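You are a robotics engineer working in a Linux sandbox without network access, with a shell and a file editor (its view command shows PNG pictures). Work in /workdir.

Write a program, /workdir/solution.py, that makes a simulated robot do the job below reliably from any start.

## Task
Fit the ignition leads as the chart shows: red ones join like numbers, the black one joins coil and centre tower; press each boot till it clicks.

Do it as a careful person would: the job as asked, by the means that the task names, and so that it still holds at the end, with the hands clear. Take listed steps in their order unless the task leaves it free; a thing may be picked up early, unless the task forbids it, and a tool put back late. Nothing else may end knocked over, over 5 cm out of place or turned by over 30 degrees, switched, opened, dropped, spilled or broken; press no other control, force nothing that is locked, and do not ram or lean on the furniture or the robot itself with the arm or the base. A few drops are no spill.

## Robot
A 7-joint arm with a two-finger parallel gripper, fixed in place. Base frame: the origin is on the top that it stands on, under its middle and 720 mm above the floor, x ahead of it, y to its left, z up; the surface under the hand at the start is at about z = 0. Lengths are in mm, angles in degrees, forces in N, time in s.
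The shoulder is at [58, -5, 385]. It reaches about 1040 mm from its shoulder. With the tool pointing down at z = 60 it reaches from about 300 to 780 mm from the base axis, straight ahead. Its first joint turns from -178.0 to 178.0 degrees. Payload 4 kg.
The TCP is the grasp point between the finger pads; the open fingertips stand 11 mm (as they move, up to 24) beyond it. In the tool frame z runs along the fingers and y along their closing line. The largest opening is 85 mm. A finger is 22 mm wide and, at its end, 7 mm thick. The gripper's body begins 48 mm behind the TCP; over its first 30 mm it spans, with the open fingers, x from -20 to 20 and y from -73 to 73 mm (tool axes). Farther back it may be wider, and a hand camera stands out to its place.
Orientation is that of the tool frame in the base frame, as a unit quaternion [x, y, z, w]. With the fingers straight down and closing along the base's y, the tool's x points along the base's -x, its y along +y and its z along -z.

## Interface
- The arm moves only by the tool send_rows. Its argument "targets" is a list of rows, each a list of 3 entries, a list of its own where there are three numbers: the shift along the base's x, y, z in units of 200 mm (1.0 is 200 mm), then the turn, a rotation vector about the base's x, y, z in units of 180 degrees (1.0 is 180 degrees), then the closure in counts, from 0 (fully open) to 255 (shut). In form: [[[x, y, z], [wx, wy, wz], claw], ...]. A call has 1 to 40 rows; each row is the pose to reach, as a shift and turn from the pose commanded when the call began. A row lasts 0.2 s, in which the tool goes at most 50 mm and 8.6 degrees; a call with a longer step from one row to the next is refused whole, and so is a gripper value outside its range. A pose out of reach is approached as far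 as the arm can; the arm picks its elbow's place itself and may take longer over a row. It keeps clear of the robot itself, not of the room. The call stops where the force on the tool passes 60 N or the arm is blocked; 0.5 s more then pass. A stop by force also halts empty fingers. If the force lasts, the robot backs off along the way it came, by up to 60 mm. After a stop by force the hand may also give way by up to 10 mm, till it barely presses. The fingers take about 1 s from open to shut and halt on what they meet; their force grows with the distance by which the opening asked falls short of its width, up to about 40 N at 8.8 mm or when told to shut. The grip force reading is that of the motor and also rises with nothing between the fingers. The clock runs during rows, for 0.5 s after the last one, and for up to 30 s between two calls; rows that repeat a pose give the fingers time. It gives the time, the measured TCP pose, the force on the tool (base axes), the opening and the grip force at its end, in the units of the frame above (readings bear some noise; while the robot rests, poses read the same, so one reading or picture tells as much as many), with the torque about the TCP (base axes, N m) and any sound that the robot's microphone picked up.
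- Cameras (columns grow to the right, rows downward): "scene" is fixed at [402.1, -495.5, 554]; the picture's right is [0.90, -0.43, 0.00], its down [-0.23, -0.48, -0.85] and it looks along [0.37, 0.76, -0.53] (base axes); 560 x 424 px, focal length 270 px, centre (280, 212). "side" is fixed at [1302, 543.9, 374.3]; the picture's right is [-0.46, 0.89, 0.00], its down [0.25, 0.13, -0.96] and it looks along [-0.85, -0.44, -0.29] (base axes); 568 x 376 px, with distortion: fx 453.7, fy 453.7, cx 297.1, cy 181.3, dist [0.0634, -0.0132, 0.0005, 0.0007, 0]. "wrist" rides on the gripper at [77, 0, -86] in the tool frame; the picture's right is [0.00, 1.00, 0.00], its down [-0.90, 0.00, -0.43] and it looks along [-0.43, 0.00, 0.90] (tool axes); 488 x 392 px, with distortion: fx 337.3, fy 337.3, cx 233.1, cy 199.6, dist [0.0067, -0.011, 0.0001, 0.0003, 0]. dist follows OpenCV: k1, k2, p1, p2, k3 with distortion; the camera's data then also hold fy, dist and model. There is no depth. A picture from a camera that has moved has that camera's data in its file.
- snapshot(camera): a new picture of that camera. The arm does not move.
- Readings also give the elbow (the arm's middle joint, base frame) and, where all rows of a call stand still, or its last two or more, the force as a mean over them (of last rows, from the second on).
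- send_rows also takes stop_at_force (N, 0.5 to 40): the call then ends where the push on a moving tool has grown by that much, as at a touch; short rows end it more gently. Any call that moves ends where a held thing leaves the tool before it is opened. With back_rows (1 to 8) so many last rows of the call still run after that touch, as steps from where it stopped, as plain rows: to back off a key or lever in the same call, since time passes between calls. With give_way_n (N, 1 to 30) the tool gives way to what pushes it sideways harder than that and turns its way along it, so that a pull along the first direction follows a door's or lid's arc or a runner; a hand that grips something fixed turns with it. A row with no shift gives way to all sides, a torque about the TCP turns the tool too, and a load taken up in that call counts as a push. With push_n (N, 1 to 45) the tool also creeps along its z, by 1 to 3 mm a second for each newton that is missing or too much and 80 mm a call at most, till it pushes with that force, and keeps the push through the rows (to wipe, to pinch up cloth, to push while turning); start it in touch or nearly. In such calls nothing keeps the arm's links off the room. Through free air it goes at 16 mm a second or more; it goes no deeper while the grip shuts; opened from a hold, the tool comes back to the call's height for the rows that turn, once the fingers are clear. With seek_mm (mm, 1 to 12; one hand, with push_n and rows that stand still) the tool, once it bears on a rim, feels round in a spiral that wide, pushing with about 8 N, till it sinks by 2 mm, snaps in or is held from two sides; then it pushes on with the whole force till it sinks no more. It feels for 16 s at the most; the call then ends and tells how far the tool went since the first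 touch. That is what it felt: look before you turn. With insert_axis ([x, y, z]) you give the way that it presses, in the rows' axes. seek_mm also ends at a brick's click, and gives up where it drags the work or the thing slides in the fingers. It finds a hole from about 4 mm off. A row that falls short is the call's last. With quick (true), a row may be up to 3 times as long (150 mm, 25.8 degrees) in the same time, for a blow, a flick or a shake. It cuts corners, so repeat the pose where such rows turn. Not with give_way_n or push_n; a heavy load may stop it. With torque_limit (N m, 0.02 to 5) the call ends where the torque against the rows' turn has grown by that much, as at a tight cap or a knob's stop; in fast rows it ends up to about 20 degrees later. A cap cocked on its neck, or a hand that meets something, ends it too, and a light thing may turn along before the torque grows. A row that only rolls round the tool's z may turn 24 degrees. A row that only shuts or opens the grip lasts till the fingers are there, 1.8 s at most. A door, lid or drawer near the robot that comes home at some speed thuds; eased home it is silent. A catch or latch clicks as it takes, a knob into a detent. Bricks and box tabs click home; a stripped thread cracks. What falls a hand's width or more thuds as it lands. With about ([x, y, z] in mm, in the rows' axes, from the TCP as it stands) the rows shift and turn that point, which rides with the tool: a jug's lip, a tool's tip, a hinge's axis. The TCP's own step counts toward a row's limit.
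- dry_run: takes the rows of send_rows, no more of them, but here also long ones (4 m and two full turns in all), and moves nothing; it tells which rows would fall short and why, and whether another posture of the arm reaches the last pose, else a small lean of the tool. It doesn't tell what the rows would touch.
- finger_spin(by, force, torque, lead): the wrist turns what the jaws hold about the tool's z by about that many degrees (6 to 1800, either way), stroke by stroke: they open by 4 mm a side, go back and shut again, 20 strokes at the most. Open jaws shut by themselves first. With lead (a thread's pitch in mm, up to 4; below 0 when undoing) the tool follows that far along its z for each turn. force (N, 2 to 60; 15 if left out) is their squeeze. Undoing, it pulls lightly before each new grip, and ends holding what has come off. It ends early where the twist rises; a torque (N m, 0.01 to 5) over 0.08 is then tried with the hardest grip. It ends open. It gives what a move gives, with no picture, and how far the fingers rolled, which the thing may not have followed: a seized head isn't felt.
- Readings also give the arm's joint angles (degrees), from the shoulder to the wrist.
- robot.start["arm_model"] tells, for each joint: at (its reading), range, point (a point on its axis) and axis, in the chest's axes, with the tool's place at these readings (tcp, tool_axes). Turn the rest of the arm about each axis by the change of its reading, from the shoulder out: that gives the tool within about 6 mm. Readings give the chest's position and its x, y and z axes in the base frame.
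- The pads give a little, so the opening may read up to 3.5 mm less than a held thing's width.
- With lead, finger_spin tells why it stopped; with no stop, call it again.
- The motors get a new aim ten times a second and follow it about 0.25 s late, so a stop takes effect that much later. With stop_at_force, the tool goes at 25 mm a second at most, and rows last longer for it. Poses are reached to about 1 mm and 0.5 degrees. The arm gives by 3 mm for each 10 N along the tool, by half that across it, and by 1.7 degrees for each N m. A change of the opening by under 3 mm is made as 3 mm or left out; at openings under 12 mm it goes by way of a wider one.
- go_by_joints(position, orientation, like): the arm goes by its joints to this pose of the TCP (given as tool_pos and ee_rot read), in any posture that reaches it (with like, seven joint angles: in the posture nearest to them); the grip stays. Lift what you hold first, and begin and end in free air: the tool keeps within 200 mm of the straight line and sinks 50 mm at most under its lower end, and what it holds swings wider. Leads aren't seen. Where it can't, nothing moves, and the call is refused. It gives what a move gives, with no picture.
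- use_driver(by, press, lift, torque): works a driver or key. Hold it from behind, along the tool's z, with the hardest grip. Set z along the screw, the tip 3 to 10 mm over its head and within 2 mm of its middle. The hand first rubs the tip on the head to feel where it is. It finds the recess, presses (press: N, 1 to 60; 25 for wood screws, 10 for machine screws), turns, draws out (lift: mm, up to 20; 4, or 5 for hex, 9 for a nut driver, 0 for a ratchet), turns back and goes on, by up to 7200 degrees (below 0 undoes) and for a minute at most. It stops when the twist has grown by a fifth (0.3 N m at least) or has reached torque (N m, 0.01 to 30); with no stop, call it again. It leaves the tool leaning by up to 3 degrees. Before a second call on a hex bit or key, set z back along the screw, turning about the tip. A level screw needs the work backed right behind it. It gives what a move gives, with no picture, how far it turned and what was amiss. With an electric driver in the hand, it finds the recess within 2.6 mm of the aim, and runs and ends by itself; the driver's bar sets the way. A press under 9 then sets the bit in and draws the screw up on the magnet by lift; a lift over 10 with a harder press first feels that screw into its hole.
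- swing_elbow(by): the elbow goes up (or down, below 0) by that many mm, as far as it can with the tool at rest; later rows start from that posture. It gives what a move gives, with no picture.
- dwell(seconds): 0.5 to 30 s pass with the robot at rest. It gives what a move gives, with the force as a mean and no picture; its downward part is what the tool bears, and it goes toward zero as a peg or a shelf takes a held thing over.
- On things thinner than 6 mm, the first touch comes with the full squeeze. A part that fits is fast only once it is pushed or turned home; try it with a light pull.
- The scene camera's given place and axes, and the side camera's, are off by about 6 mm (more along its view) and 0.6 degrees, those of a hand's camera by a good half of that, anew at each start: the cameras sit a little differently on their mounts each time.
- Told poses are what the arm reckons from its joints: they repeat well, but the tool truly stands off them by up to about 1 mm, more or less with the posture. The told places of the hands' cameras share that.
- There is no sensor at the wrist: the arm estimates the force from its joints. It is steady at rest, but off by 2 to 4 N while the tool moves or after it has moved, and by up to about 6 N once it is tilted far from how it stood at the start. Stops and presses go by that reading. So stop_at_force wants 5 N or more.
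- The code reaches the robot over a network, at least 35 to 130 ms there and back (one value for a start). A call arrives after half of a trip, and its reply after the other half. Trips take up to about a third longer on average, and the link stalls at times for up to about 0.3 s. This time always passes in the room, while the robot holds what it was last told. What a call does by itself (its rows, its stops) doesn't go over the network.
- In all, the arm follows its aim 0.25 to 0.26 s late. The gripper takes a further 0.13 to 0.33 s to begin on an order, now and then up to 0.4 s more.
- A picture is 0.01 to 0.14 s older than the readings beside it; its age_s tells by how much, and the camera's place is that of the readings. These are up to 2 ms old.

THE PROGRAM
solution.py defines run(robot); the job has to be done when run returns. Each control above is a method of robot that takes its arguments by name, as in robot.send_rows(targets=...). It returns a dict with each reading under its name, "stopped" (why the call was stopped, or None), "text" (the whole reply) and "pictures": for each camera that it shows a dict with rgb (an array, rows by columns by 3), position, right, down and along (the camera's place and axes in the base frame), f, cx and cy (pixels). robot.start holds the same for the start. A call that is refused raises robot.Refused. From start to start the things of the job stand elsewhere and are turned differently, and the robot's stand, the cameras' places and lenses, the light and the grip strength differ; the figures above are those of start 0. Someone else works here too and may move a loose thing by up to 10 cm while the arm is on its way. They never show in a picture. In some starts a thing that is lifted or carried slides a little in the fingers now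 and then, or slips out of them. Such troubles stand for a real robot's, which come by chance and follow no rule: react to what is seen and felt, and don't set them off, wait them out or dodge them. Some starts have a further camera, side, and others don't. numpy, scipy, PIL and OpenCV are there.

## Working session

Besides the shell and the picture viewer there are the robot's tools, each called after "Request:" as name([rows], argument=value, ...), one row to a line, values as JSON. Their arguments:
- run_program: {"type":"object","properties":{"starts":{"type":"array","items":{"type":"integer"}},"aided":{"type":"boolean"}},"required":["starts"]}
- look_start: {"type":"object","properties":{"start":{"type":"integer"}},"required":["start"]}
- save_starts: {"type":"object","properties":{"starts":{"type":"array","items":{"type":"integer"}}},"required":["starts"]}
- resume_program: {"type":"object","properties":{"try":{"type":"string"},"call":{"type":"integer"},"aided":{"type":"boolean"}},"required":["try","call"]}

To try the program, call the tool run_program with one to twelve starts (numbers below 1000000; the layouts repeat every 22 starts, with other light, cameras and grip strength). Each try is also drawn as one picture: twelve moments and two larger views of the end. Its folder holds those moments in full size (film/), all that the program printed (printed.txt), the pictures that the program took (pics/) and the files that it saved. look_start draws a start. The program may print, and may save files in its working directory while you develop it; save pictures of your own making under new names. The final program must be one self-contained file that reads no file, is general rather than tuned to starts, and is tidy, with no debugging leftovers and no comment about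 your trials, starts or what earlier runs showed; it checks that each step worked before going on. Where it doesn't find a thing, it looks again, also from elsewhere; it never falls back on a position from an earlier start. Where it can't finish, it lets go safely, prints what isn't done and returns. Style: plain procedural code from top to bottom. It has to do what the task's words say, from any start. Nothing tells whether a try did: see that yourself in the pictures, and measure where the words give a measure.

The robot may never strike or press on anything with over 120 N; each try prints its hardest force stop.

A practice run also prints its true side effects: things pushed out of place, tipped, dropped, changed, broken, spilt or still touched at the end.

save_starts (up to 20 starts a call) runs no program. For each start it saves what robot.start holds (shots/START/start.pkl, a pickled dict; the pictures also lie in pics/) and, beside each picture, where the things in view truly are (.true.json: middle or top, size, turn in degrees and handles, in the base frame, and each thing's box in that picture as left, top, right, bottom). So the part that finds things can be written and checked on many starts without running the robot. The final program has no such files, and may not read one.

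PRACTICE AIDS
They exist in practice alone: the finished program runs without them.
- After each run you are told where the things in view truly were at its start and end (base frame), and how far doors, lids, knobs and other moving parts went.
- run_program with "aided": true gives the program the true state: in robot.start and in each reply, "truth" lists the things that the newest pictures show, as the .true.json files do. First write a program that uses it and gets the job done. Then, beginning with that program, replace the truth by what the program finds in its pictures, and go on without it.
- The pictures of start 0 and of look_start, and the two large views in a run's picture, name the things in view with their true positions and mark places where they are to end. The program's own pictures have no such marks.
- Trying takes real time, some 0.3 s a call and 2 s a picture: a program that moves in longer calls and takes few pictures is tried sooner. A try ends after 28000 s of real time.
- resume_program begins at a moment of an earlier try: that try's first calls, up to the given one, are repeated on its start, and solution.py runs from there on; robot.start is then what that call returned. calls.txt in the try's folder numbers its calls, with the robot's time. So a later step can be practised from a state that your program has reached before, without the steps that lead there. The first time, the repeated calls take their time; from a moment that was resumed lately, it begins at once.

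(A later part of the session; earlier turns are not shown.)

Request:
run_program(starts=[2,3,5,7,9,12], aided=true)

```text
start 2: the program ran to its end; ended at 29 s after 18 calls; force stops 0; side effects: none; picture: runs/010_start2/film.png
truly, at the start (base frame, mm): red ignition lead middle [577.0, -151.0, 4.0]; red lead boot middle [757.0, -327.0, 8.0], turned -134.0 degrees; red lead boot middle [397.0, 26.0, 8.0], turned -134.0 degrees; red ignition lead middle [574.0, -244.0, 6.0]; red lead boot middle [684.0, -464.0, 23.0], turned -142.0 degrees; red lead boot middle [414.0, -51.0, 8.0], turned -137.0 degrees; red ignition lead middle [435.0, -186.0, 10.0]; red lead boot middle [611.0, -366.0, 9.0], turned 52.0 degrees; red lead boot middle [271.0, 4.0, 8.0], turned -140.0 degrees; red ignition lead middle [530.0, -295.0, 4.0]; red lead boot middle [700.0, -482.0, 8.0], turned -138.0 degrees; red lead boot middle [358.0, -112.0, 8.0], turned -137.0 degrees; black ignition lead middle [376.0, -175.0, 5.0]; black lead boot middle [489.0, -285.0, 8.0], turned -134.0 degrees; black lead boot middle [263.0, -66.0, 8.0], turned -134.0 degrees; lead chart middle [246.0, -480.0, 133.0], turned 136.0 degrees
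truly, at the end (base frame, mm): red ignition lead middle [577.0, -151.0, 4.0]; red lead boot middle [757.0, -327.0, 8.0], turned -134.0 degrees; red lead boot middle [397.0, 26.0, 8.0], turned -134.0 degrees; red ignition lead middle [574.0, -244.0, 6.0]; red lead boot middle [684.0, -464.0, 23.0], turned -142.0 degrees; red lead boot middle [414.0, -51.0, 8.0], turned -137.0 degrees; red ignition lead middle [435.0, -186.0, 10.0]; red lead boot middle [611.0, -366.0, 9.0], turned 52.0 degrees; red lead boot middle [271.0, 4.0, 8.0], turned -140.0 degrees; red ignition lead middle [530.0, -295.0, 4.0]; red lead boot middle [700.0, -482.0, 8.0], turned -138.0 degrees; red lead boot middle [358.0, -112.0, 8.0], turned -137.0 degrees; black ignition lead middle [376.0, -175.0, 5.0]; black lead boot middle [489.0, -285.0, 8.0], turned -134.0 degrees; black lead boot middle [263.0, -66.0, 8.0], turned -134.0 degrees; lead chart middle [246.0, -480.0, 133.0], turned 136.0 degrees
(np.float32(3.8183756), np.int64(332), np.int64(-272), 135)
True 29.0 1 [-45.  34. -45.  67.  23.  88.  50.] [-45.2  33.7 -45.1  66.9  23.2  88.1  49.5] 8.8
home [-22.  27.   0.  68.  -0.  85.  67.] [-45.2  33.7 -45.1  66.9  23.2  88.1  49.5]
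[-22.1  27.5  -0.3  67.7   0.1  85.1  66.9] 11.7
True 32.0 0 [-16.  31.  -1.  66.   1.  83.  61.] [-16.2  31.4  -0.6  65.6   1.5  83.5  60.7] 13.0
False -50.0 0 [-45.  64.  -5.   6. -18. 122.  77.] [-42.2  61.1 -23.5   8.7   2.7 118.2  73.2] 16.0
True 3.0 0 [-86.  30. -36.  73. -15.  87. 100.] [-86.1  30.2 -35.   73.3 -15.6  86.7 100.9] 18.6
True 27.0 0 [-94. -14. -37. 118. -34.  67. 117.] [-98.1 -14.3 -39.6 118.6 -35.2  67.5 118.6] 20.6
True 27.0 0 [-72.  43. -45.  92.  22.  72. 126.] [-70.9  42.3 -44.   91.6  20.8  71.8 126.7] 23.4
True 34.0 0 [-28.  31. -14. 111.  35.  46.  34.] [-21.8  30.1  -5.2 111.3  29.5  43.   38.9] 26.2
True 34.0 0 [-49.  32.  -6.  97.  -2.  37.  30.] [-48.7  31.8  -6.2  97.2  -1.9  36.7  30.6] 28.8

start 3: the program ran to its end; ended at 26 s after 18 calls; force stops 0; side effects: none; picture: runs/010_start3/film.png
truly, at the start (base frame, mm): red ignition lead middle [658.0, 162.0, 4.0]; red lead boot middle [475.0, -11.0, 8.0], turned 134.0 degrees; red lead boot middle [841.0, 335.0, 8.0], turned 133.0 degrees; red ignition lead middle [518.0, 106.0, 4.0]; red lead boot middle [328.0, -60.0, 8.0], turned 130.0 degrees; red lead boot middle [705.0, 275.0, 8.0], turned 132.0 degrees; red ignition lead middle [570.0, 181.0, 8.0]; red lead boot middle [462.0, -44.0, 22.0], turned 165.0 degrees; red lead boot middle [717.0, 384.0, 8.0], turned 140.0 degrees; red ignition lead middle [444.0, 144.0, 8.0]; red lead boot middle [291.0, -56.0, 10.0], turned 133.0 degrees; red lead boot middle [599.0, 342.0, 9.0], turned -39.0 degrees; black ignition lead middle [551.0, 276.0, 5.0]; black lead boot middle [443.0, 162.0, 8.0], turned 137.0 degrees; black lead boot middle [660.0, 390.0, 8.0], turned 137.0 degrees
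truly, at the end (base frame, mm): red ignition lead middle [658.0, 162.0, 4.0]; red lead boot middle [475.0, -11.0, 8.0], turned 134.0 degrees; red lead boot middle [841.0, 335.0, 8.0], turned 133.0 degrees; red ignition lead middle [518.0, 106.0, 4.0]; red lead boot middle [328.0, -60.0, 8.0], turned 130.0 degrees; red lead boot middle [705.0, 275.0, 8.0], turned 132.0 degrees; red ignition lead middle [570.0, 181.0, 8.0]; red lead boot middle [462.0, -44.0, 22.0], turned 165.0 degrees; red lead boot middle [717.0, 384.0, 8.0], turned 140.0 degrees; red ignition lead middle [444.0, 144.0, 8.0]; red lead boot middle [291.0, -56.0, 10.0], turned 133.0 degrees; red lead boot middle [599.0, 342.0, 9.0], turned -39.0 degrees; black ignition lead middle [551.0, 276.0, 5.0]; black lead boot middle [443.0, 162.0, 8.0], turned 137.0 degrees; black lead boot middle [660.0, 390.0, 8.0], turned 137.0 degrees; lead chart middle [326.0, 534.0, 133.0], turned 46.0 degrees
(np.float32(2.729692), np.int64(468), np.int64(336), 45)
True 27.0 1 [  9.  29. -12.  66.   6.  85. -65.] [  8.8  28.6 -11.8  66.6   5.4  85.2 -64.4] 8.8
home [ 16.  28.   0.  67.  -0.  85. -61.] [  8.8  28.6 -11.8  66.6   5.4  85.2 -64.4]
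[ 14.8  28.3  -1.4  66.4   0.7  85.5 -61.2] 10.1
True 32.0 0 [ 10.  33.  -1.  63.  -0.  85. -56.] [  9.7  33.2  -0.9  62.6  -0.5  84.8 -55.6] 11.3
True 25.0 0 [ 19. -12.  -8. 120.  16.  54. -83.] [ 19.8 -12.6  -8.1 120.5  16.9  53.7 -83.5] 13.3
True 24.0 0 [  43.   24.  -26.   80.   40.   93. -117.] [  44.2   24.1  -24.9   79.7   39.3   92.7 -116.4] 15.2
False -50.0 0 [ 46.  74. -19. -22.  52. 132. -61.] [ 41.9  58.9  -4.8  12.9  29.3 117.1 -76.2] 17.9
True 5.0 0 [ 19.  31. -26. 104.  29.  35. -48.] [ 20.4  30.2 -24.8 104.5  28.5  34.7 -47.6] 20.7
True 42.0 0 [ 13.  51. -18.  69.   2.  73. -73.] [ 12.8  51.3 -18.   68.8   1.8  73.5 -72.8] 23.4
True 30.0 0 [  40.   30.    4.  101.    5.   63. -145.] [  41.    29.6    4.9  100.7    4.7   63.1 -143.8] 25.9

start 5: the program ran to its end; ended at 28 s after 18 calls; force stops 0; side effects: none; picture: runs/010_start5/film.png
truly, at the start (base frame, mm): red ignition lead middle [596.0, 169.0, 8.0]; red lead boot middle [359.0, 100.0, 10.0], turned 91.0 degrees; red lead boot middle [794.0, 312.0, 8.0], turned 141.0 degrees; red ignition lead middle [551.0, 78.0, 4.0]; red lead boot middle [437.0, -142.0, -2.0], turned 144.0 degrees; red lead boot middle [711.0, 271.0, 8.0], turned 135.0 degrees; red ignition lead middle [583.0, 185.0, 4.0]; red lead boot middle [402.0, 10.0, 8.0], turned 134.0 degrees; red lead boot middle [765.0, 360.0, 8.0], turned 134.0 degrees; red ignition lead middle [447.0, 87.0, 4.0]; red lead boot middle [284.0, -105.0, 8.0], turned 140.0 degrees; red lead boot middle [609.0, 280.0, 8.0], turned 140.0 degrees; black ignition lead middle [564.0, 263.0, 5.0]; black lead boot middle [447.0, 159.0, 8.0], turned 132.0 degrees; black lead boot middle [681.0, 368.0, 8.0], turned 132.0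 degrees; lead chart middle [322.0, 513.0, 133.0], turned 44.0 degrees
truly, at the end (base frame, mm): red ignition lead middle [596.0, 169.0, 8.0]; red lead boot middle [359.0, 100.0, 10.0], turned 91.0 degrees; red lead boot middle [794.0, 312.0, 8.0], turned 141.0 degrees; red ignition lead middle [551.0, 78.0, 4.0]; red lead boot middle [437.0, -142.0, -2.0], turned 144.0 degrees; red lead boot middle [711.0, 271.0, 8.0], turned 135.0 degrees; red ignition lead middle [583.0, 185.0, 4.0]; red lead boot middle [402.0, 10.0, 8.0], turned 134.0 degrees; red lead boot middle [765.0, 360.0, 8.0], turned 134.0 degrees; red ignition lead middle [447.0, 87.0, 4.0]; red lead boot middle [284.0, -105.0, 8.0], turned 140.0 degrees; red lead boot middle [609.0, 280.0, 8.0], turned 140.0 degrees; black ignition lead middle [564.0, 263.0, 5.0]; black lead boot middle [447.0, 159.0, 8.0], turned 132.0 degrees; black lead boot middle [681.0, 368.0, 8.0], turned 132.0 degrees; lead chart middle [322.0, 513.0, 133.0], turned 44.0 degrees
(np.float32(4.1621075), np.int64(476), np.int64(336), 45)
True 28.0 1 [ 38.  33.  43.  66. -21.  89. -44.] [ 37.8  32.6  43.2  66.  -21.7  89.  -44. ] 8.8
home [ 15.  29.   0.  65.  -0.  86. -60.] [ 37.8  32.6  43.2  66.  -21.7  89.  -44. ]
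[ 15.4  29.3   0.6  64.8  -0.5  86.  -59.6] 11.4
True 31.0 0 [ 10.  34.   1.  61.  -1.  86. -54.] [ 10.6  34.3   1.2  60.7  -1.5  85.8 -54.5] 12.7
True 25.0 0 [ 21. -12.  -6. 120.  17.  54. -83.] [ 22.  -11.7  -5.5 120.   17.6  53.4 -83.3] 14.8
True 25.0 0 [  45.   24.  -23.   80.   39.   92. -115.] [  44.4   24.3  -23.8   79.4   39.5   92.5 -115.9] 16.8
False -50.0 0 [ 42.  67. -22.  -4.  48. 125. -70.] [ 42.5  59.4   3.8  11.3  22.3 117.4 -74.1] 19.6
True 5.0 0 [ 24.  30. -18. 103.  21.  34. -41.] [ 24.9  29.6 -17.  103.5  20.7  33.3 -40. ] 22.6
True 42.0 0 [ 17.  51. -10.  67.  -4.  74. -68.] [ 16.9  50.9  -8.8  67.4  -4.9  74.5 -67.3] 25.4
True 36.0 0 [  47.   30.   14.  100.    0.   63. -139.] [  47.4   30.4   14.7   99.9    0.    63.4 -138.4] 27.9

start 7: the program ran to its end; ended at 26 s after 18 calls; force stops 0; side effects: none; picture: runs/010_start7/film.png
truly, at the start (base frame, mm): red ignition lead middle [488.0, -59.0, 5.0]; red lead boot middle [665.0, -235.0, 8.0], turned 39.0 degrees; red lead boot middle [280.0, 81.0, 9.0], turned -119.0 degrees; red ignition lead middle [559.0, -205.0, 4.0]; red lead boot middle [721.0, -390.0, 8.0], turned -153.0 degrees; red lead boot middle [347.0, -76.0, 8.0], turned -113.0 degrees; red ignition lead middle [506.0, -150.0, 8.0]; red lead boot middle [658.0, -351.0, 8.0], turned -141.0 degrees; red lead boot middle [362.0, 57.0, 10.0], turned -153.0 degrees; red ignition lead middle [531.0, -275.0, 4.0]; red lead boot middle [715.0, -446.0, 8.0], turned -133.0 degrees; red lead boot middle [346.0, -103.0, 8.0], turned -133.0 degrees; black ignition lead middle [379.0, -182.0, 5.0]; black lead boot middle [494.0, -289.0, 8.0], turned -133.0 degrees; black lead boot middle [265.0, -75.0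, 8.0], turned -133.0 degrees
truly, at the end (base frame, mm): red ignition lead middle [488.0, -59.0, 5.0]; red lead boot middle [665.0, -235.0, 8.0], turned 39.0 degrees; red lead boot middle [280.0, 81.0, 9.0], turned -119.0 degrees; red ignition lead middle [559.0, -205.0, 4.0]; red lead boot middle [721.0, -390.0, 8.0], turned -153.0 degrees; red lead boot middle [347.0, -76.0, 8.0], turned -113.0 degrees; red ignition lead middle [506.0, -150.0, 8.0]; red lead boot middle [658.0, -351.0, 8.0], turned -141.0 degrees; red lead boot middle [362.0, 57.0, 10.0], turned -153.0 degrees; red ignition lead middle [531.0, -275.0, 4.0]; red lead boot middle [715.0, -446.0, 8.0], turned -133.0 degrees; red lead boot middle [346.0, -103.0, 8.0], turned -133.0 degrees; black ignition lead middle [379.0, -182.0, 5.0]; black lead boot middle [494.0, -289.0, 8.0], turned -133.0 degrees; black lead boot middle [265.0, -75.0, 8.0], turned -133.0 degrees; lead chart middle [211.0, -458.0, 133.0], turned 138.0 degrees
(np.float32(2.8147314), np.int64(332), np.int64(-272), 135)
True 26.0 1 [-21.  27.   2.  68.  -1.  85.  68.] [-21.4  27.1   0.6  68.3  -0.2  84.4  66.9] 8.9
home [-22.  27.   0.  68.  -0.  85.  67.] [-21.4  27.1   0.6  68.3  -0.2  84.4  66.9]
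[-21.4  27.1   0.6  68.3  -0.2  84.4  66.8] 9.8
True 32.0 0 [-16.  31.   0.  66.   1.  83.  61.] [-16.2  31.6   0.2  65.4   0.7  83.8  61.3] 11.1
False -50.0 0 [-46.  65.  -2.   3. -20. 123.  77.] [-42.6  60.8 -24.4   9.9   3.3 117.4  73.4] 13.9
True 4.0 0 [-87.  31. -37.  73. -14.  87. 100.] [-86.3  30.7 -35.9  72.7 -14.9  87.  100.2] 16.2
True 27.0 0 [-95. -13. -38. 118. -34.  67. 117.] [-97.8 -13.9 -39.7 118.3 -34.9  67.5 118.1] 18.1
True 27.0 0 [-71.  43. -45.  91.  21.  72. 126.] [-70.6  42.5 -43.9  91.2  20.7  72.3 126.5] 20.6
True 34.0 0 [-29.  31. -14. 111.  35.  46.  34.] [-24.1  30.4  -7.8 110.6  30.4  44.2  38.2] 23.2
True 34.0 0 [-50.  32.  -9.  97.   0.  37.  29.] [-50.3  32.   -8.3  96.9  -0.2  37.2  29.4] 25.7

start 9: the program ran to its end; ended at 23 s after 17 calls; force stops 0; side effects: none; picture: runs/010_start9/film.png
truly, at the start (base frame, mm): red ignition lead middle [65.0, 575.0, 4.0]; red lead boot middle [239.0, 757.0, 8.0], turned -44.0 degrees; red lead boot middle [-109.0, 393.0, 8.0], turned -44.0 degrees; red ignition lead middle [169.0, 618.0, 4.0]; red lead boot middle [333.0, 809.0, 8.0], turned -41.0 degrees; red lead boot middle [5.0, 427.0, 8.0], turned -41.0 degrees; red ignition lead middle [156.0, 533.0, 4.0]; red lead boot middle [322.0, 723.0, 8.0], turned -41.0 degrees; red lead boot middle [-9.0, 343.0, 8.0], turned -41.0 degrees; red ignition lead middle [226.0, 577.0, 4.0]; red lead boot middle [393.0, 767.0, 8.0], turned -41.0 degrees; red lead boot middle [60.0, 388.0, 8.0], turned -41.0 degrees; black ignition lead middle [138.0, 412.0, 5.0]; black lead boot middle [244.0, 528.0, 8.0], turned -42.0 degrees; black lead boot middle [32.0, 296.0, 8.0], turned -42.0 degrees; lead chart middle [459.0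, 312.0, 133.0], turned -129.0 degrees
truly, at the end (base frame, mm): red ignition lead middle [65.0, 575.0, 4.0]; red lead boot middle [239.0, 757.0, 8.0], turned -44.0 degrees; red lead boot middle [-109.0, 393.0, 8.0], turned -44.0 degrees; red ignition lead middle [169.0, 618.0, 4.0]; red lead boot middle [333.0, 809.0, 8.0], turned -41.0 degrees; red lead boot middle [5.0, 427.0, 8.0], turned -41.0 degrees; red ignition lead middle [156.0, 533.0, 4.0]; red lead boot middle [322.0, 723.0, 8.0], turned -41.0 degrees; red lead boot middle [-9.0, 343.0, 8.0], turned -41.0 degrees; red ignition lead middle [226.0, 577.0, 4.0]; red lead boot middle [393.0, 767.0, 8.0], turned -41.0 degrees; red lead boot middle [60.0, 388.0, 8.0], turned -41.0 degrees; black ignition lead middle [138.0, 412.0, 5.0]; black lead boot middle [244.0, 528.0, 8.0], turned -42.0 degrees; black lead boot middle [32.0, 296.0, 8.0], turned -42.0 degrees; lead chart middle [459.0, 312.0, 133.0], turned -129.0 degrees
(np.float32(3.0073867), np.int64(236), np.int64(376), 225)
True 23.0 0 [ 73.  41. -19.  46.  13.  94.  48.] [ 73.1  41.  -20.5  46.3  13.3  94.5  47.1] 4.3
home [81. 39.  1. 47. -1. 94. 54.] [ 73.1  41.  -20.5  46.3  13.3  94.5  47.1]
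[81.2 39.6  0.8 46.5 -0.5 94.1 54.4] 6.0
True 21.0 0 [86. 46.  1. 39. -0. 96. 50.] [85.5 46.   0.9 38.7  0.3 96.  50.1] 7.3
False -50.0 0 [ 57.  68.  -8.  -3. -16. 122.  65.] [ 66.6  62.4   7.2   3.2 -22.5 116.5  60.6] 10.7
True 8.0 0 [ 43.  23.   3.  79. -34.  83. 101.] [ 43.5  22.7   4.3  79.4 -34.4  82.9 101.1] 13.5
True 31.0 0 [ 66.  -4. -10. 114. -14.  49.  69.] [ 64.1  -3.8 -11.9 113.5 -14.7  49.   69. ] 15.4
True 32.0 0 [ 54.  38. -12.  87.  -2.  69. 131.] [ 52.9  38.2 -13.7  86.6  -1.3  69.3 130.3] 17.9
True 47.0 0 [96. 38. 15. 95.  9. 52. 45.] [96.2 38.4 15.6 94.7  8.6 52.  44.8] 20.6
True 49.0 0 [ 74.  35.  19.  92. -18.  41.  28.] [ 72.9  35.1  17.2  91.5 -16.6  41.   26.9] 23.1

start 12: the program ran to its end; ended at 23 s after 17 calls; force stops 0; side effects: none; picture: runs/010_start12/film.png
truly, at the start (base frame, mm): red ignition lead middle [398.0, 132.0, 4.0]; red lead boot middle [649.0, 155.0, 8.0], turned -85.0 degrees; red lead boot middle [147.0, 109.0, 8.0], turned -88.0 degrees; red ignition lead middle [531.0, 63.0, 11.0]; red lead boot middle [776.0, 106.0, 8.0], turned 90.0 degrees; red lead boot middle [300.0, -32.0, 18.0], turned -64.0 degrees; red ignition lead middle [484.0, 79.0, 4.0]; red lead boot middle [736.0, 75.0, 8.0], turned -91.0 degrees; red lead boot middle [232.0, 83.0, 8.0], turned -91.0 degrees; red ignition lead middle [651.0, 2.0, 4.0]; red lead boot middle [901.0, -27.0, 8.0], turned -96.0 degrees; red lead boot middle [400.0, 28.0, 8.0], turned -95.0 degrees; black ignition lead middle [407.0, -38.0, 10.0]; black lead boot middle [562.0, -61.0, 16.0], turned 83.0 degrees; black lead boot middle [251.0, -18.0, 8.0], turned -97.0 degrees
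truly, at the end (base frame, mm): red ignition lead middle [398.0, 132.0, 4.0]; red lead boot middle [649.0, 155.0, 8.0], turned -85.0 degrees; red lead boot middle [147.0, 109.0, 8.0], turned -88.0 degrees; red ignition lead middle [531.0, 63.0, 11.0]; red lead boot middle [776.0, 106.0, 8.0], turned 90.0 degrees; red lead boot middle [300.0, -32.0, 18.0], turned -64.0 degrees; red ignition lead middle [484.0, 79.0, 4.0]; red lead boot middle [736.0, 75.0, 8.0], turned -91.0 degrees; red lead boot middle [232.0, 83.0, 8.0], turned -91.0 degrees; red ignition lead middle [651.0, 2.0, 4.0]; red lead boot middle [901.0, -27.0, 8.0], turned -96.0 degrees; red lead boot middle [400.0, 28.0, 8.0], turned -95.0 degrees; black ignition lead middle [407.0, -38.0, 10.0]; black lead boot middle [562.0, -61.0, 16.0], turned 83.0 degrees; black lead boot middle [251.0, -18.0, 8.0], turned -97.0 degrees; lead chart middle [496.0, -307.0, 133.0], turned 173.0 degrees
(np.float32(2.7137578), np.int64(436), np.int64(-96), 180)
True 33.0 0 [11. 22. -3. 76.  1. 82. 76.] [ 9.9 22.2 -4.  76.2  1.4 81.9 76. ] 4.6
home [13. 22.  0. 77. -0. 82. 77.] [ 9.9 22.2 -4.  76.2  1.4 81.9 76. ]
[11.6 22.  -1.6 76.3  0.5 81.8 76.9] 5.4
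True 35.0 0 [18. 25. -2. 77.  2. 79. 70.] [17.6 24.5 -2.8 77.   2.1 78.7 69.5] 6.6
False -50.0 0 [ -8.  75.  -4. -22. -20. 140.  79.] [ -8.8  59.4 -32.1  14.    9.3 117.4  80.8] 10.3
True 3.0 0 [-53.  38. -45.  65.  -6.  94. 103.] [-52.5  37.3 -44.2  64.8  -6.7  94.4 102.7] 12.6
True 24.0 0 [-81. -13. -44. 117. -34.  77. 140.] [-50.8  -9.5 -21.2 117.9 -29.7  71.5 131.7] 15.4
True 28.0 0 [-29.  38. -29.  92.  14.  71. 146.] [-28.9  37.8 -28.4  91.9  13.8  70.9 146.2] 17.9
True 26.0 0 [ 14.  26.   1. 119.  29.  35.  51.] [ 23.2  26.3  12.5 119.3  20.4  32.7  59.8] 20.6
True 26.0 0 [ -7.  31.   6.  97. -17.  40.  55.] [ -7.7  31.6   5.5  97.  -16.1  39.9  53.7] 23.1
```

```bash
cd /workdir; ls runs; for d in $(ls -d runs/* | tail -6); do echo $d; cat $d/printed.txt; done | cut -c1-150 | head -40
```

```text
003_start0
004_start0
005_start0
006_start0
009_start0
010_start12
010_start2
010_start3
010_start5
010_start7
010_start9
runs/010_start12
(np.float32(2.7137578), np.int64(436), np.int64(-96), 180)
True 33.0 0 [11. 22. -3. 76.  1. 82. 76.] [ 9.9 22.2 -4.  76.2  1.4 81.9 76. ] 4.6
home [13. 22.  0. 77. -0. 82. 77.] [ 9.9 22.2 -4.  76.2  1.4 81.9 76. ]
[11.6 22.  -1.6 76.3  0.5 81.8 76.9] 5.4
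True 35.0 0 [18. 25. -2. 77.  2. 79. 70.] [17.6 24.5 -2.8 77.   2.1 78.7 69.5] 6.6
False -50.0 0 [ -8.  75.  -4. -22. -20. 140.  79.] [ -8.8  59.4 -32.1  14.    9.3 117.4  80.8] 10.3
True 3.0 0 [-53.  38. -45.  65.  -6.  94. 103.] [-52.5  37.3 -44.2  64.8  -6.7  94.4 102.7] 12.6
True 24.0 0 [-81. -13. -44. 117. -34.  77. 140.] [-50.8  -9.5 -21.2 117.9 -29.7  71.5 131.7] 15.4
True 28.0 0 [-29.  38. -29.  92.  14.  71. 146.] [-28.9  37.8 -28.4  91.9  13.8  70.9 146.2] 17.9
True 26.0 0 [ 14.  26.   1. 119.  29.  35.  51.] [ 23.2  26.3  12.5 119.3  20.4  32.7  59.8] 20.6
True 26.0 0 [ -7.  31.   6.  97. -17.  40.  55.] [ -7.7  31.6   5.5  97.  -16.1  39.9  53.7] 23.1
runs/010_start2
(np.float32(3.8183756), np.int64(332), np.int64(-272), 135)
True 29.0 1 [-45.  34. -45.  67.  23.  88.  50.] [-45.2  33.7 -45.1  66.9  23.2  88.1  49.5] 8.8
home [-22.  27.   0.  68.  -0.  85.  67.] [-45.2  33.7 -45.1  66.9  23.2  88.1  49.5]
[-22.1  27.5  -0.3  67.7   0.1  85.1  66.9] 11.7
True 32.0 0 [-16.  31.  -1.  66.   1.  83.  61.] [-16.2  31.4  -0.6  65.6   1.5  83.5  60.7] 13.0
False -50.0 0 [-45.  64.  -5.   6. -18. 122.  77.] [-42.2  61.1 -23.5   8.7   2.7 118.2  73.2] 16.0
True 3.0 0 [-86.  30. -36.  73. -15.  87. 100.] [-86.1  30.2 -35.   73.3 -15.6  86.7 100.9] 18.6
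True 27.0 0 [-94. -14. -37. 118. -34.  67. 117.] [-98.1 -14.3 -39.6 118.6 -35.2  67.5 118.6] 20.6
True 27.0 0 [-72.  43. -45.  92.  22.  72. 126.] [-70.9  42.3 -44.   91.6  20.8  71.8 126.7] 23.4
True 34.0 0 [-28.  31. -14. 111.  35.  46.  34.] [-21.8  30.1  -5.2 111.3  29.5  43.   38.9] 26.2
True 34.0 0 [-49.  32.  -6.  97.  -2.  37.  30.] [-48.7  31.8  -6.2  97.2  -1.9  36.7  30.6] 28.8
runs/010_start3
(np.float32(2.729692), np.int64(468), np.int64(336), 45)
True 27.0 1 [  9.  29. -12.  66.   6.  85. -65.] [  8.8  28.6 -11.8  66.6   5.4  85.2 -64.4] 8.8
home [ 16.  28.   0.  67.  -0.  85. -61.] [  8.8  28.6 -11.8  66.6   5.4  85.2 -64.4]
[ 14.8  28.3  -1.4  66.4   0.7  85.5 -61.2] 10.1
True 32.0 0 [ 10.  33.  -1.  63.  -0.  85. -56.] [  9.7  33.2  -0.9  62.6  -0.5  84.8 -55.6] 11.3
True 25.0 0 [ 19. -12.  -8. 120.  16.  54. -83.] [ 19.8 -12.6  -8.1 120.5  16.9  53.7 -83.5] 13.3
True 24.0 0 [  43.   24.  -26.   80.   40.   93. -117.] [  44.2   24.1  -24.9   79.7   39.3   92.7 -116.4] 15.2
False -50.0 0 [ 46.  74. -19. -22.  52. 132. -61.] [ 41.9  58.9  -4.8  12.9  29.3 117.1 -76.2] 17.9
True 5.0 0 [ 19.  31. -26. 104.  29.  35. -48.] [ 20.4  30.2 -24.8 104.5  28.5  34.7 -47.6] 20.7
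True 42.0 0 [ 13.  51. -18.  69.   2.  73. -73.] [ 12.8  51.3 -18.   68.8   1.8  73.5 -72.8] 23.4
True 30.0 0 [  40.   30.    4.  101.    5.   63. -145.] [  41.    29.6    4.9  100.7    4.7   63.1 -143.8] 25.9
runs/010_start5
(np.float32(4.1621075), np.int64(476), np.int64(336), 45)
True 28.0 1 [ 38.  33.  43.  66. -21.  89. -44.] [ 37.8  32.6  43.2  66.  -21.7  89.  -44. ] 8.8
home [ 15.  29.   0.  65.  -0.  86. -60.] [ 37.8  32.6  43.2  66.  -21.7  89.  -44. ]
```

```bash
cd /workdir && ls -la . src dev runs | head -100 && cat src/a_base.py
```

```text
.:
total 16840
drwxr-xr-x  8 agent agent    4096 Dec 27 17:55 .
drwxr-xr-x 22 root  root     4096 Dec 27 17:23 ..
drwxr-xr-x  2 agent agent    4096 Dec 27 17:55 dev
-rw-r--r--  1 agent agent 2038260 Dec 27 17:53 m.png
-rw-r--r--  1 agent agent 1136604 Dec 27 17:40 m2.png
-rw-r--r--  1 agent agent 5139228 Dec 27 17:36 m_scene.png
-rw-r--r--  1 agent agent 4710554 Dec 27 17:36 m_side.png
-rw-r--r--  1 agent agent 4131951 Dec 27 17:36 m_wrist.png
-rw-r--r--  1 agent agent     429 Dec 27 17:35 mont.py
drwxr-xr-x  2 agent agent    4096 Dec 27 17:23 pics
drwxr-xr-x 13 agent agent    4096 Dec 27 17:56 runs
drwxr-xr-x 68 agent agent    4096 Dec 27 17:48 shots
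-rw-r--r--  1 agent agent   14286 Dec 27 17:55 solution.py
drwxr-xr-x  2 agent agent    4096 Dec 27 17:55 src
drwxr-xr-x  3 agent agent    4096 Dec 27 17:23 start0
-rw-r--r--  1 agent agent   22313 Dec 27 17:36 truth.txt

dev:
total 5116
drwxr-xr-x 2 agent agent    4096 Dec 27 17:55 .
drwxr-xr-x 8 agent agent    4096 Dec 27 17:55 ..
-rw-r--r-- 1 agent agent 5171266 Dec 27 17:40 board0.pkl
-rw-r--r-- 1 agent agent    5249 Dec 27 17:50 coarse.pkl
-rw-r--r-- 1 agent agent    1089 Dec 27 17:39 e2.py
-rw-r--r-- 1 agent agent    1578 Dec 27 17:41 e3.py
-rw-r--r-- 1 agent agent    2068 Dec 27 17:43 e4.py
-rw-r--r-- 1 agent agent    2069 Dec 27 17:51 e5.py
-rw-r--r-- 1 agent agent    5156 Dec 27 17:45 kin.py
-rw-r--r-- 1 agent agent     388 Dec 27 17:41 show.py
-rw-r--r-- 1 agent agent    1993 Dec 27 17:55 survey1.py
-rw-r--r-- 1 agent agent     901 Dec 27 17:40 t1.py
-rw-r--r-- 1 agent agent    3272 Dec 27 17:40 t2.py
-rw-r--r-- 1 agent agent     991 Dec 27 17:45 t3.py
-rw-r--r-- 1 agent agent    2730 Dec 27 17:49 t4.py

runs:
total 52
drwxr-xr-x 13 agent agent 4096 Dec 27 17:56 .
drwxr-xr-x  8 agent agent 4096 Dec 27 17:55 ..
drwxr-xr-x  4 agent agent 4096 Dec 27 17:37 003_start0
drwxr-xr-x  4 agent agent 4096 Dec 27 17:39 004_start0
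drwxr-xr-x  4 agent agent 4096 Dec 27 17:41 005_start0
drwxr-xr-x  4 agent agent 4096 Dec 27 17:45 006_start0
drwxr-xr-x  4 agent agent 4096 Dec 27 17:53 009_start0
drwxr-xr-x  4 agent agent 4096 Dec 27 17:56 010_start12
drwxr-xr-x  4 agent agent 4096 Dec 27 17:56 010_start2
drwxr-xr-x  4 agent agent 4096 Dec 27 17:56 010_start3
drwxr-xr-x  4 agent agent 4096 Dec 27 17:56 010_start5
drwxr-xr-x  4 agent agent 4096 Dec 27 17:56 010_start7
drwxr-xr-x  4 agent agent 4096 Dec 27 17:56 010_start9

src:
total 24
drwxr-xr-x 2 agent agent  4096 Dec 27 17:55 .
drwxr-xr-x 8 agent agent  4096 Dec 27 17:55 ..
-rw-r--r-- 1 agent agent 12293 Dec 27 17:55 a_base.py
"""Fit four red ignition leads and the black coil lead, pressing each boot on till it clicks.

Lengths are in mm and angles in degrees. Board frame: the origin is on the bench under the middle
of the distributor cap, u runs from the plugs to the coil, v from the front to the chart.
"""
from types import SimpleNamespace

import cv2
import numpy as np
from scipy.optimize import least_squares
from scipy.spatial import cKDTree
from scipy.spatial.transform import Rotation

UP = np.array([0.0, 0.0, 1.0])
TOOL_DOWN = np.diag([1.0, -1.0, -1.0])

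# The engine board, in its own frame.
TERMINALS = {
    "plug 1": (-341, 0, 93), "plug 2": (-269, 0, 93), "plug 3": (-197, 0, 93), "plug 4": (-125, 0, 93),
    "tower 1": (-23.3, -23.3, 112), "tower 2": (23.3, -23.3, 112),
    "tower 3": (-23.3, 23.3, 112), "tower 4": (23.3, 23.3, 112),
    "centre tower": (0, 0, 119), "coil": (145, 0, 127)}
PLATE_TOP = 6.0
LABELS = [(u, -47, 12) for u in (-341, -269, -197, -125)] + [(u, v, 10) for u in (-54.5, 54.5) for v in (-48, 48)]
BOXES = [((-405, -62, 0), (211, 62, PLATE_TOP)), ((-377, -29, 0), (-89, 29, 42))]
CYLINDERS = [(0, 0, 47, 35, 86), (0, 0, 28, 0, 35), (145, 0, 28, 0, 102)]


# ---------------------------------------------------------------- geometry

def norm(v):
    return np.sqrt((v * v).sum(-1))


def unit(v):
    v = np.asarray(v, float)
    return v / np.maximum(norm(v), 1e-9)[..., None]


def wrap(angle):
    return (angle + 180) % 360 - 180


def turn(rotvec):
    rotvec = np.asarray(rotvec, float)
    return Rotation.from_rotvec(rotvec.reshape(-1, 3)).as_matrix().reshape(rotvec.shape[:-1] + (3, 3))


def turn_between(r_from, r_to):
    r = r_to @ np.swapaxes(r_from, -1, -2)
    return Rotation.from_matrix(r.reshape(-1, 3, 3)).as_rotvec().reshape(r.shape[:-2] + (3,))


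def apply(r, v):
    return (r @ v[..., None])[..., 0]


def yawed(angle):
    return turn(np.radians(angle)[..., None] * UP)


def across(axis):
    """Two unit vectors square to the axis and to each other; the first is level."""
    first = unit(np.cross(axis, [1e-4, 2e-4, 1.0]))
    return first, np.cross(axis, first)


def grid(*ranges):
    return np.stack(np.meshgrid(*ranges, indexing="ij"), -1).reshape(-1, len(ranges)).astype(float)


def to_base(job, points):
    return np.asarray(points, float) @ job.axes.T + job.origin


def to_board(job, points):
    return (points - job.origin) @ job.axes


def lean_and_roll(r):
    """Split a tool orientation into its lean from straight down and its roll about the vertical."""
    axis = np.cross(-UP, r[..., 2])
    lean = unit(axis) * np.arctan2(norm(axis), -r[..., 2, 2])[..., None]
    x = apply(turn(-lean), r[..., 0])
    return lean, np.degrees(np.arctan2(x[..., 1], x[..., 0]))


def sweep(p0, r0, p1, r1, steps, long_way=0):
    """Poses from one (left out) to another; the steps make the first axis."""
    (lean0, roll0), (lean1, roll1) = lean_and_roll(r0), lean_and_roll(r1)
    roll = wrap(roll1 - roll0)
    roll = roll - 360 * np.sign(roll) * long_way
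    shape = np.broadcast_shapes(p0.shape[:-1], p1.shape[:-1], roll.shape)
    t = (np.arange(1, steps + 1) / steps).reshape((-1,) + (1,) * len(shape)) + np.zeros(shape)
    return (p0 + t[..., None] * (p1 - p0),
            turn(lean0 + t[..., None] * (lean1 - lean0)) @ yawed(roll0 + t * roll) @ TOOL_DOWN)


# ---------------------------------------------------------------- the arm

def read_arm(start):
    model = start["arm_model"]
    chest, axes = np.array(start["chest position"]), unit(model["axis"])
    skews = np.array([np.cross(np.eye(3), a) for a in axes])
    return SimpleNamespace(at=np.array(model["at"]), limits=np.array(model["range"]), axes=axes, skews=skews,
                           points=np.array(model["point"]) + chest, tcp=np.array(model["tcp"]) + chest,
                           tool=np.array(model["tool_axes"]).T)


def forward(arm, joints):
    """Tool pose, joint points and joint axes for many postures."""
    change = np.radians(joints - arm.at)[..., None, None]
    turns = np.eye(3) + np.sin(change) * arm.skews + (1 - np.cos(change)) * (arm.skews @ arm.skews)
    r, points, axes = turns[:, 0], [np.broadcast_to(arm.points[0], (len(joints), 3))], [turns[:, 0] @ arm.axes[0]]
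    for j in range(1, 7):
        points.append(points[-1] + r @ (arm.points[j] - arm.points[j - 1]))
        axes.append(r @ arm.axes[j])
        r = r @ turns[:, j]
    return points[-1] + r @ (arm.tcp - arm.points[6]), r @ arm.tool, np.stack(points, 1), np.stack(axes, 1)


def follow(arm, joints, ps, rs):
    """Predict the arm along paths, as it moves its joints least. Gives the last postures, the
    least room to a joint limit (below 0 when out of reach) and points on the upper arm and forearm."""
    joints = joints + np.zeros((ps.shape[1], 7))
    room, links = np.full(len(joints), 99.0), []
    for p_want, r_want in zip(ps, rs):
        for _ in range(3):
            p, r, points, axes = forward(arm, joints)
            error = np.concatenate([(p_want - p) / 1000, np.cross(r, r_want, axis=1).sum(2) / 2], 1)
            rates = np.concatenate([np.cross(axes, p[:, None] - points) / 1000, axes], 2)
            step = apply(rates, np.linalg.solve(np.swapaxes(rates, 1, 2) @ rates + 2e-5 * np.eye(6), error[..., None])[..., 0])
            joints = joints + np.degrees(step / np.maximum(1, np.abs(step).max(1, keepdims=True) / 0.4))
        room = np.minimum(room, np.minimum(joints - arm.limits[:, 0], arm.limits[:, 1] - joints).min(1))
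        room[norm(error[:, :3]) > 0.006] = -50
        links.append(np.stack([points[:, 2], points[:, 3], (points[:, 3] + points[:, 5]) / 2], 1))
    return joints, room, np.array(links)


def note_reply(job, reply):
    job.reply = reply
    job.joints = np.array(reply["joint angles"])
    job.at = np.array(reply["tool_pos"])
    job.at_r = Rotation.from_quat(reply["ee_rot"]).as_matrix()
    job.force = np.array(reply.get("mean force", reply["contact_force"]))
    job.heard = "snap" in reply["text"] or "click" in reply["text"]
    return not reply["stopped"] and "out of reach" not in reply["text"]


def rows_for(job, ps, rs):
    count = float(np.clip(round(254 - 3 * job.opening), 0, 255)) if job.opening > 0 else 255.0
    return [[((p - job.p) / 200).tolist(), (turn_between(job.r, r) / np.pi).tolist(), count] for p, r in zip(ps, rs)]


def send(job, ps, rs, **options):
    """Run through these poses, a row each. False if the arm was stopped or fell short."""
    while len(ps):
        far = np.flatnonzero(norm(turn_between(job.r, rs[:40])) > 2.9)
        n = far[0] if len(far) else min(40, len(ps))
        if not note_reply(job, job.robot.send_rows(targets=rows_for(job, ps[:n], rs[:n]), **options)):
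            job.p, job.r = job.at, job.at_r
            return False
        job.p, job.r, ps, rs = ps[n - 1], rs[n - 1], ps[n:], rs[n:]
    return True


def glide(job, waypoints, pace=1.0, long_way=0, **options):
    """Move through (position, orientation) waypoints at a share of the top speed, and settle."""
    p, r, ps, rs = job.p, job.r, [], []
    for k, (p_next, r_next) in enumerate(waypoints):
        way = long_way if k == len(waypoints) // 2 else 0
        swing = np.degrees(norm(turn_between(*[np.concatenate([r[None], sweep(p, r, p_next, r_next, 24, way)[1]])[s]
                                               for s in (slice(0, -1), slice(1, None))]))).max() * 24
        leg = sweep(p, r, p_next, r_next, int(max(norm(p_next - p) / 48, swing / 8.3) / pace) + 1, way)
        ps.append(leg[0])
        rs.append(leg[1])
        p, r = p_next, r_next
    return send(job, np.concatenate(ps + [p[None]]), np.concatenate(rs + [r[None]]), **options)


def shift(job, by, pace=1.0, **options):
    return glide(job, [(job.p + by, job.r)], pace, **options)


def set_fingers(job, opening):
    job.opening = opening
    send(job, np.array([job.p] * 2), np.array([job.r] * 2))


# ---------------------------------------------------------------- pictures

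def as_view(picture):
    dist = picture.get("dist")
    return SimpleNamespace(rgb=picture["rgb"], eye=np.array(picture["position"], float),
                           axes=np.stack([picture["right"], picture["down"], picture["along"]], 1),
                           focal=(picture["f"], picture.get("fy", picture["f"])), centre=(picture["cx"], picture["cy"]),
                           dist=[0, 0, 0, 0] if dist is None else [float(k) for k in dist])


def remounted(view, error):
    """The view with its camera shifted (mm) and turned (mrad) in its own axes."""
    return SimpleNamespace(**{**vars(view), "eye": view.eye + view.axes @ error[:3],
                              "axes": view.axes @ turn(error[3:] / 1000)})


def project(view, points):
    """Pixel columns, rows and depths of points."""
    local = (points.reshape(-1, 3) - view.eye).astype(np.float32) @ view.axes.astype(np.float32)
    depth = np.maximum(local[:, 2], 1e-3)
    x, y = local[:, 0] / depth, local[:, 1] / depth
    k1, k2, p1, p2 = view.dist[:4]
    r2 = np.minimum(x * x + y * y, 2)
    gain = 1 + r2 * (k1 + k2 * r2)
    x, y = x * gain + 2 * p1 * x * y + p2 * (r2 + 2 * x * x), y * gain + p1 * (r2 + 2 * y * y) + 2 * p2 * x * y
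    return [a.reshape(points.shape[:-1]) for a in (view.focal[0] * x + view.centre[0], view.focal[1] * y + view.centre[1], depth)]


def lookup(image, cols, rows, outside=0.0):
    """Values of an image between its pixels."""
    count = cols.size
    maps = np.zeros((2, (count // 1024 + 1) * 1024), np.float32)
    maps[0, :count], maps[1, :count] = cols.ravel(), rows.ravel()
    maps = np.clip(maps, -9, 9999).reshape(2, -1, 1024)
    values = cv2.remap(image, maps[0], maps[1], cv2.INTER_LINEAR, borderValue=(outside,) * 4)
    return values.reshape((-1,) + image.shape[2:])[:count].reshape(cols.shape + image.shape[2:])


def sample(view, image, points, outside=0.0):
    return lookup(image, *project(view, points)[:2], outside)


def ramp(value, zero, one):
    return np.clip((value - zero) / (one - zero), 0, 1)


def channels(view, blur=0.6):
    return cv2.split(cv2.GaussianBlur(view.rgb.astype(np.float32), (0, 0), blur) + 4)


def rough_colours(view):
    """How blue, how yellow and how red or brown each pixel is, from 0 to 1."""
    r, g, b = channels(view)
    return (ramp(b / r, 1.35, 1.75) * ramp(b / g, 1.05, 1.2),
            ramp(g / b, 1.25, 1.5) * ramp(r / g, 0.95, 1.05) * ramp(r / g, 1.9, 1.7),
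            ramp(r / g, 1.55, 1.85) * ramp(g / b, 1.9, 1.6))


def camera_pose(job, eye, target, top):
    """Tool pose that puts the hand camera at eye, looking at target, with `top` up in the picture."""
    along = unit(target - eye)
    right = unit(np.cross(along, top))
    r = np.stack([right, np.cross(along, right), along], -1) @ job.camera_r.T
    return eye - r @ job.camera_p, r


# ---------------------------------------------------------------- finding the board

def search_board(views):
    """Best match of a blue plate with a brown cap on a yellow bench: (score, x, y, yaw)."""
    cell = 8
    xs, ys = np.meshgrid(np.arange(-900, 1100, cell), np.arange(-1000, 1000, cell))
    plane = np.stack([xs, ys, np.full(xs.shape, PLATE_TOP)], -1)
    plate_like, cap_like = 0, 0
    for view in views:
        blue, yellow, brown = rough_colours(view)
        plate_like = plate_like + sample(view, blue - yellow / 2, plane)
        cap_like = cap_like + sample(view, brown, plane + 66 * UP)
    a, b = np.meshgrid(*[np.arange(-56, 57) * cell] * 2)
    disc = np.float32(np.hypot(a, b) < 40)
    cap_like = cv2.filter2D(cap_like, -1, disc / disc.sum())
    best = (-9, 0, 0, 0)
    for yaw in range(0, 360, 3):
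        c, s = np.cos(np.radians(yaw)), np.sin(np.radians(yaw))
        u, v = a * c + b * s, b * c - a * s
        beyond = np.maximum(np.abs(u + 97) - 308, np.abs(v) - 62)
        bare = np.float32((beyond < 0) & ((u > -85) | (np.abs(v) > 30)) & (np.hypot(u, v) > 45))
        rim = np.float32((beyond > 4) & (beyond < 36))
        score = cv2.filter2D(plate_like, -1, bare / bare.sum() - rim / rim.sum()) + 0.6 * cap_like
        k = score.argmax()
        best = max(best, (score.flat[k], xs.flat[k], ys.flat[k], yaw))
    return best


def place_board(job, x, y, yaw):
    job.origin, job.axes, job.yaw = np.array([x, y, 0.0]), yawed(yaw), yaw
```

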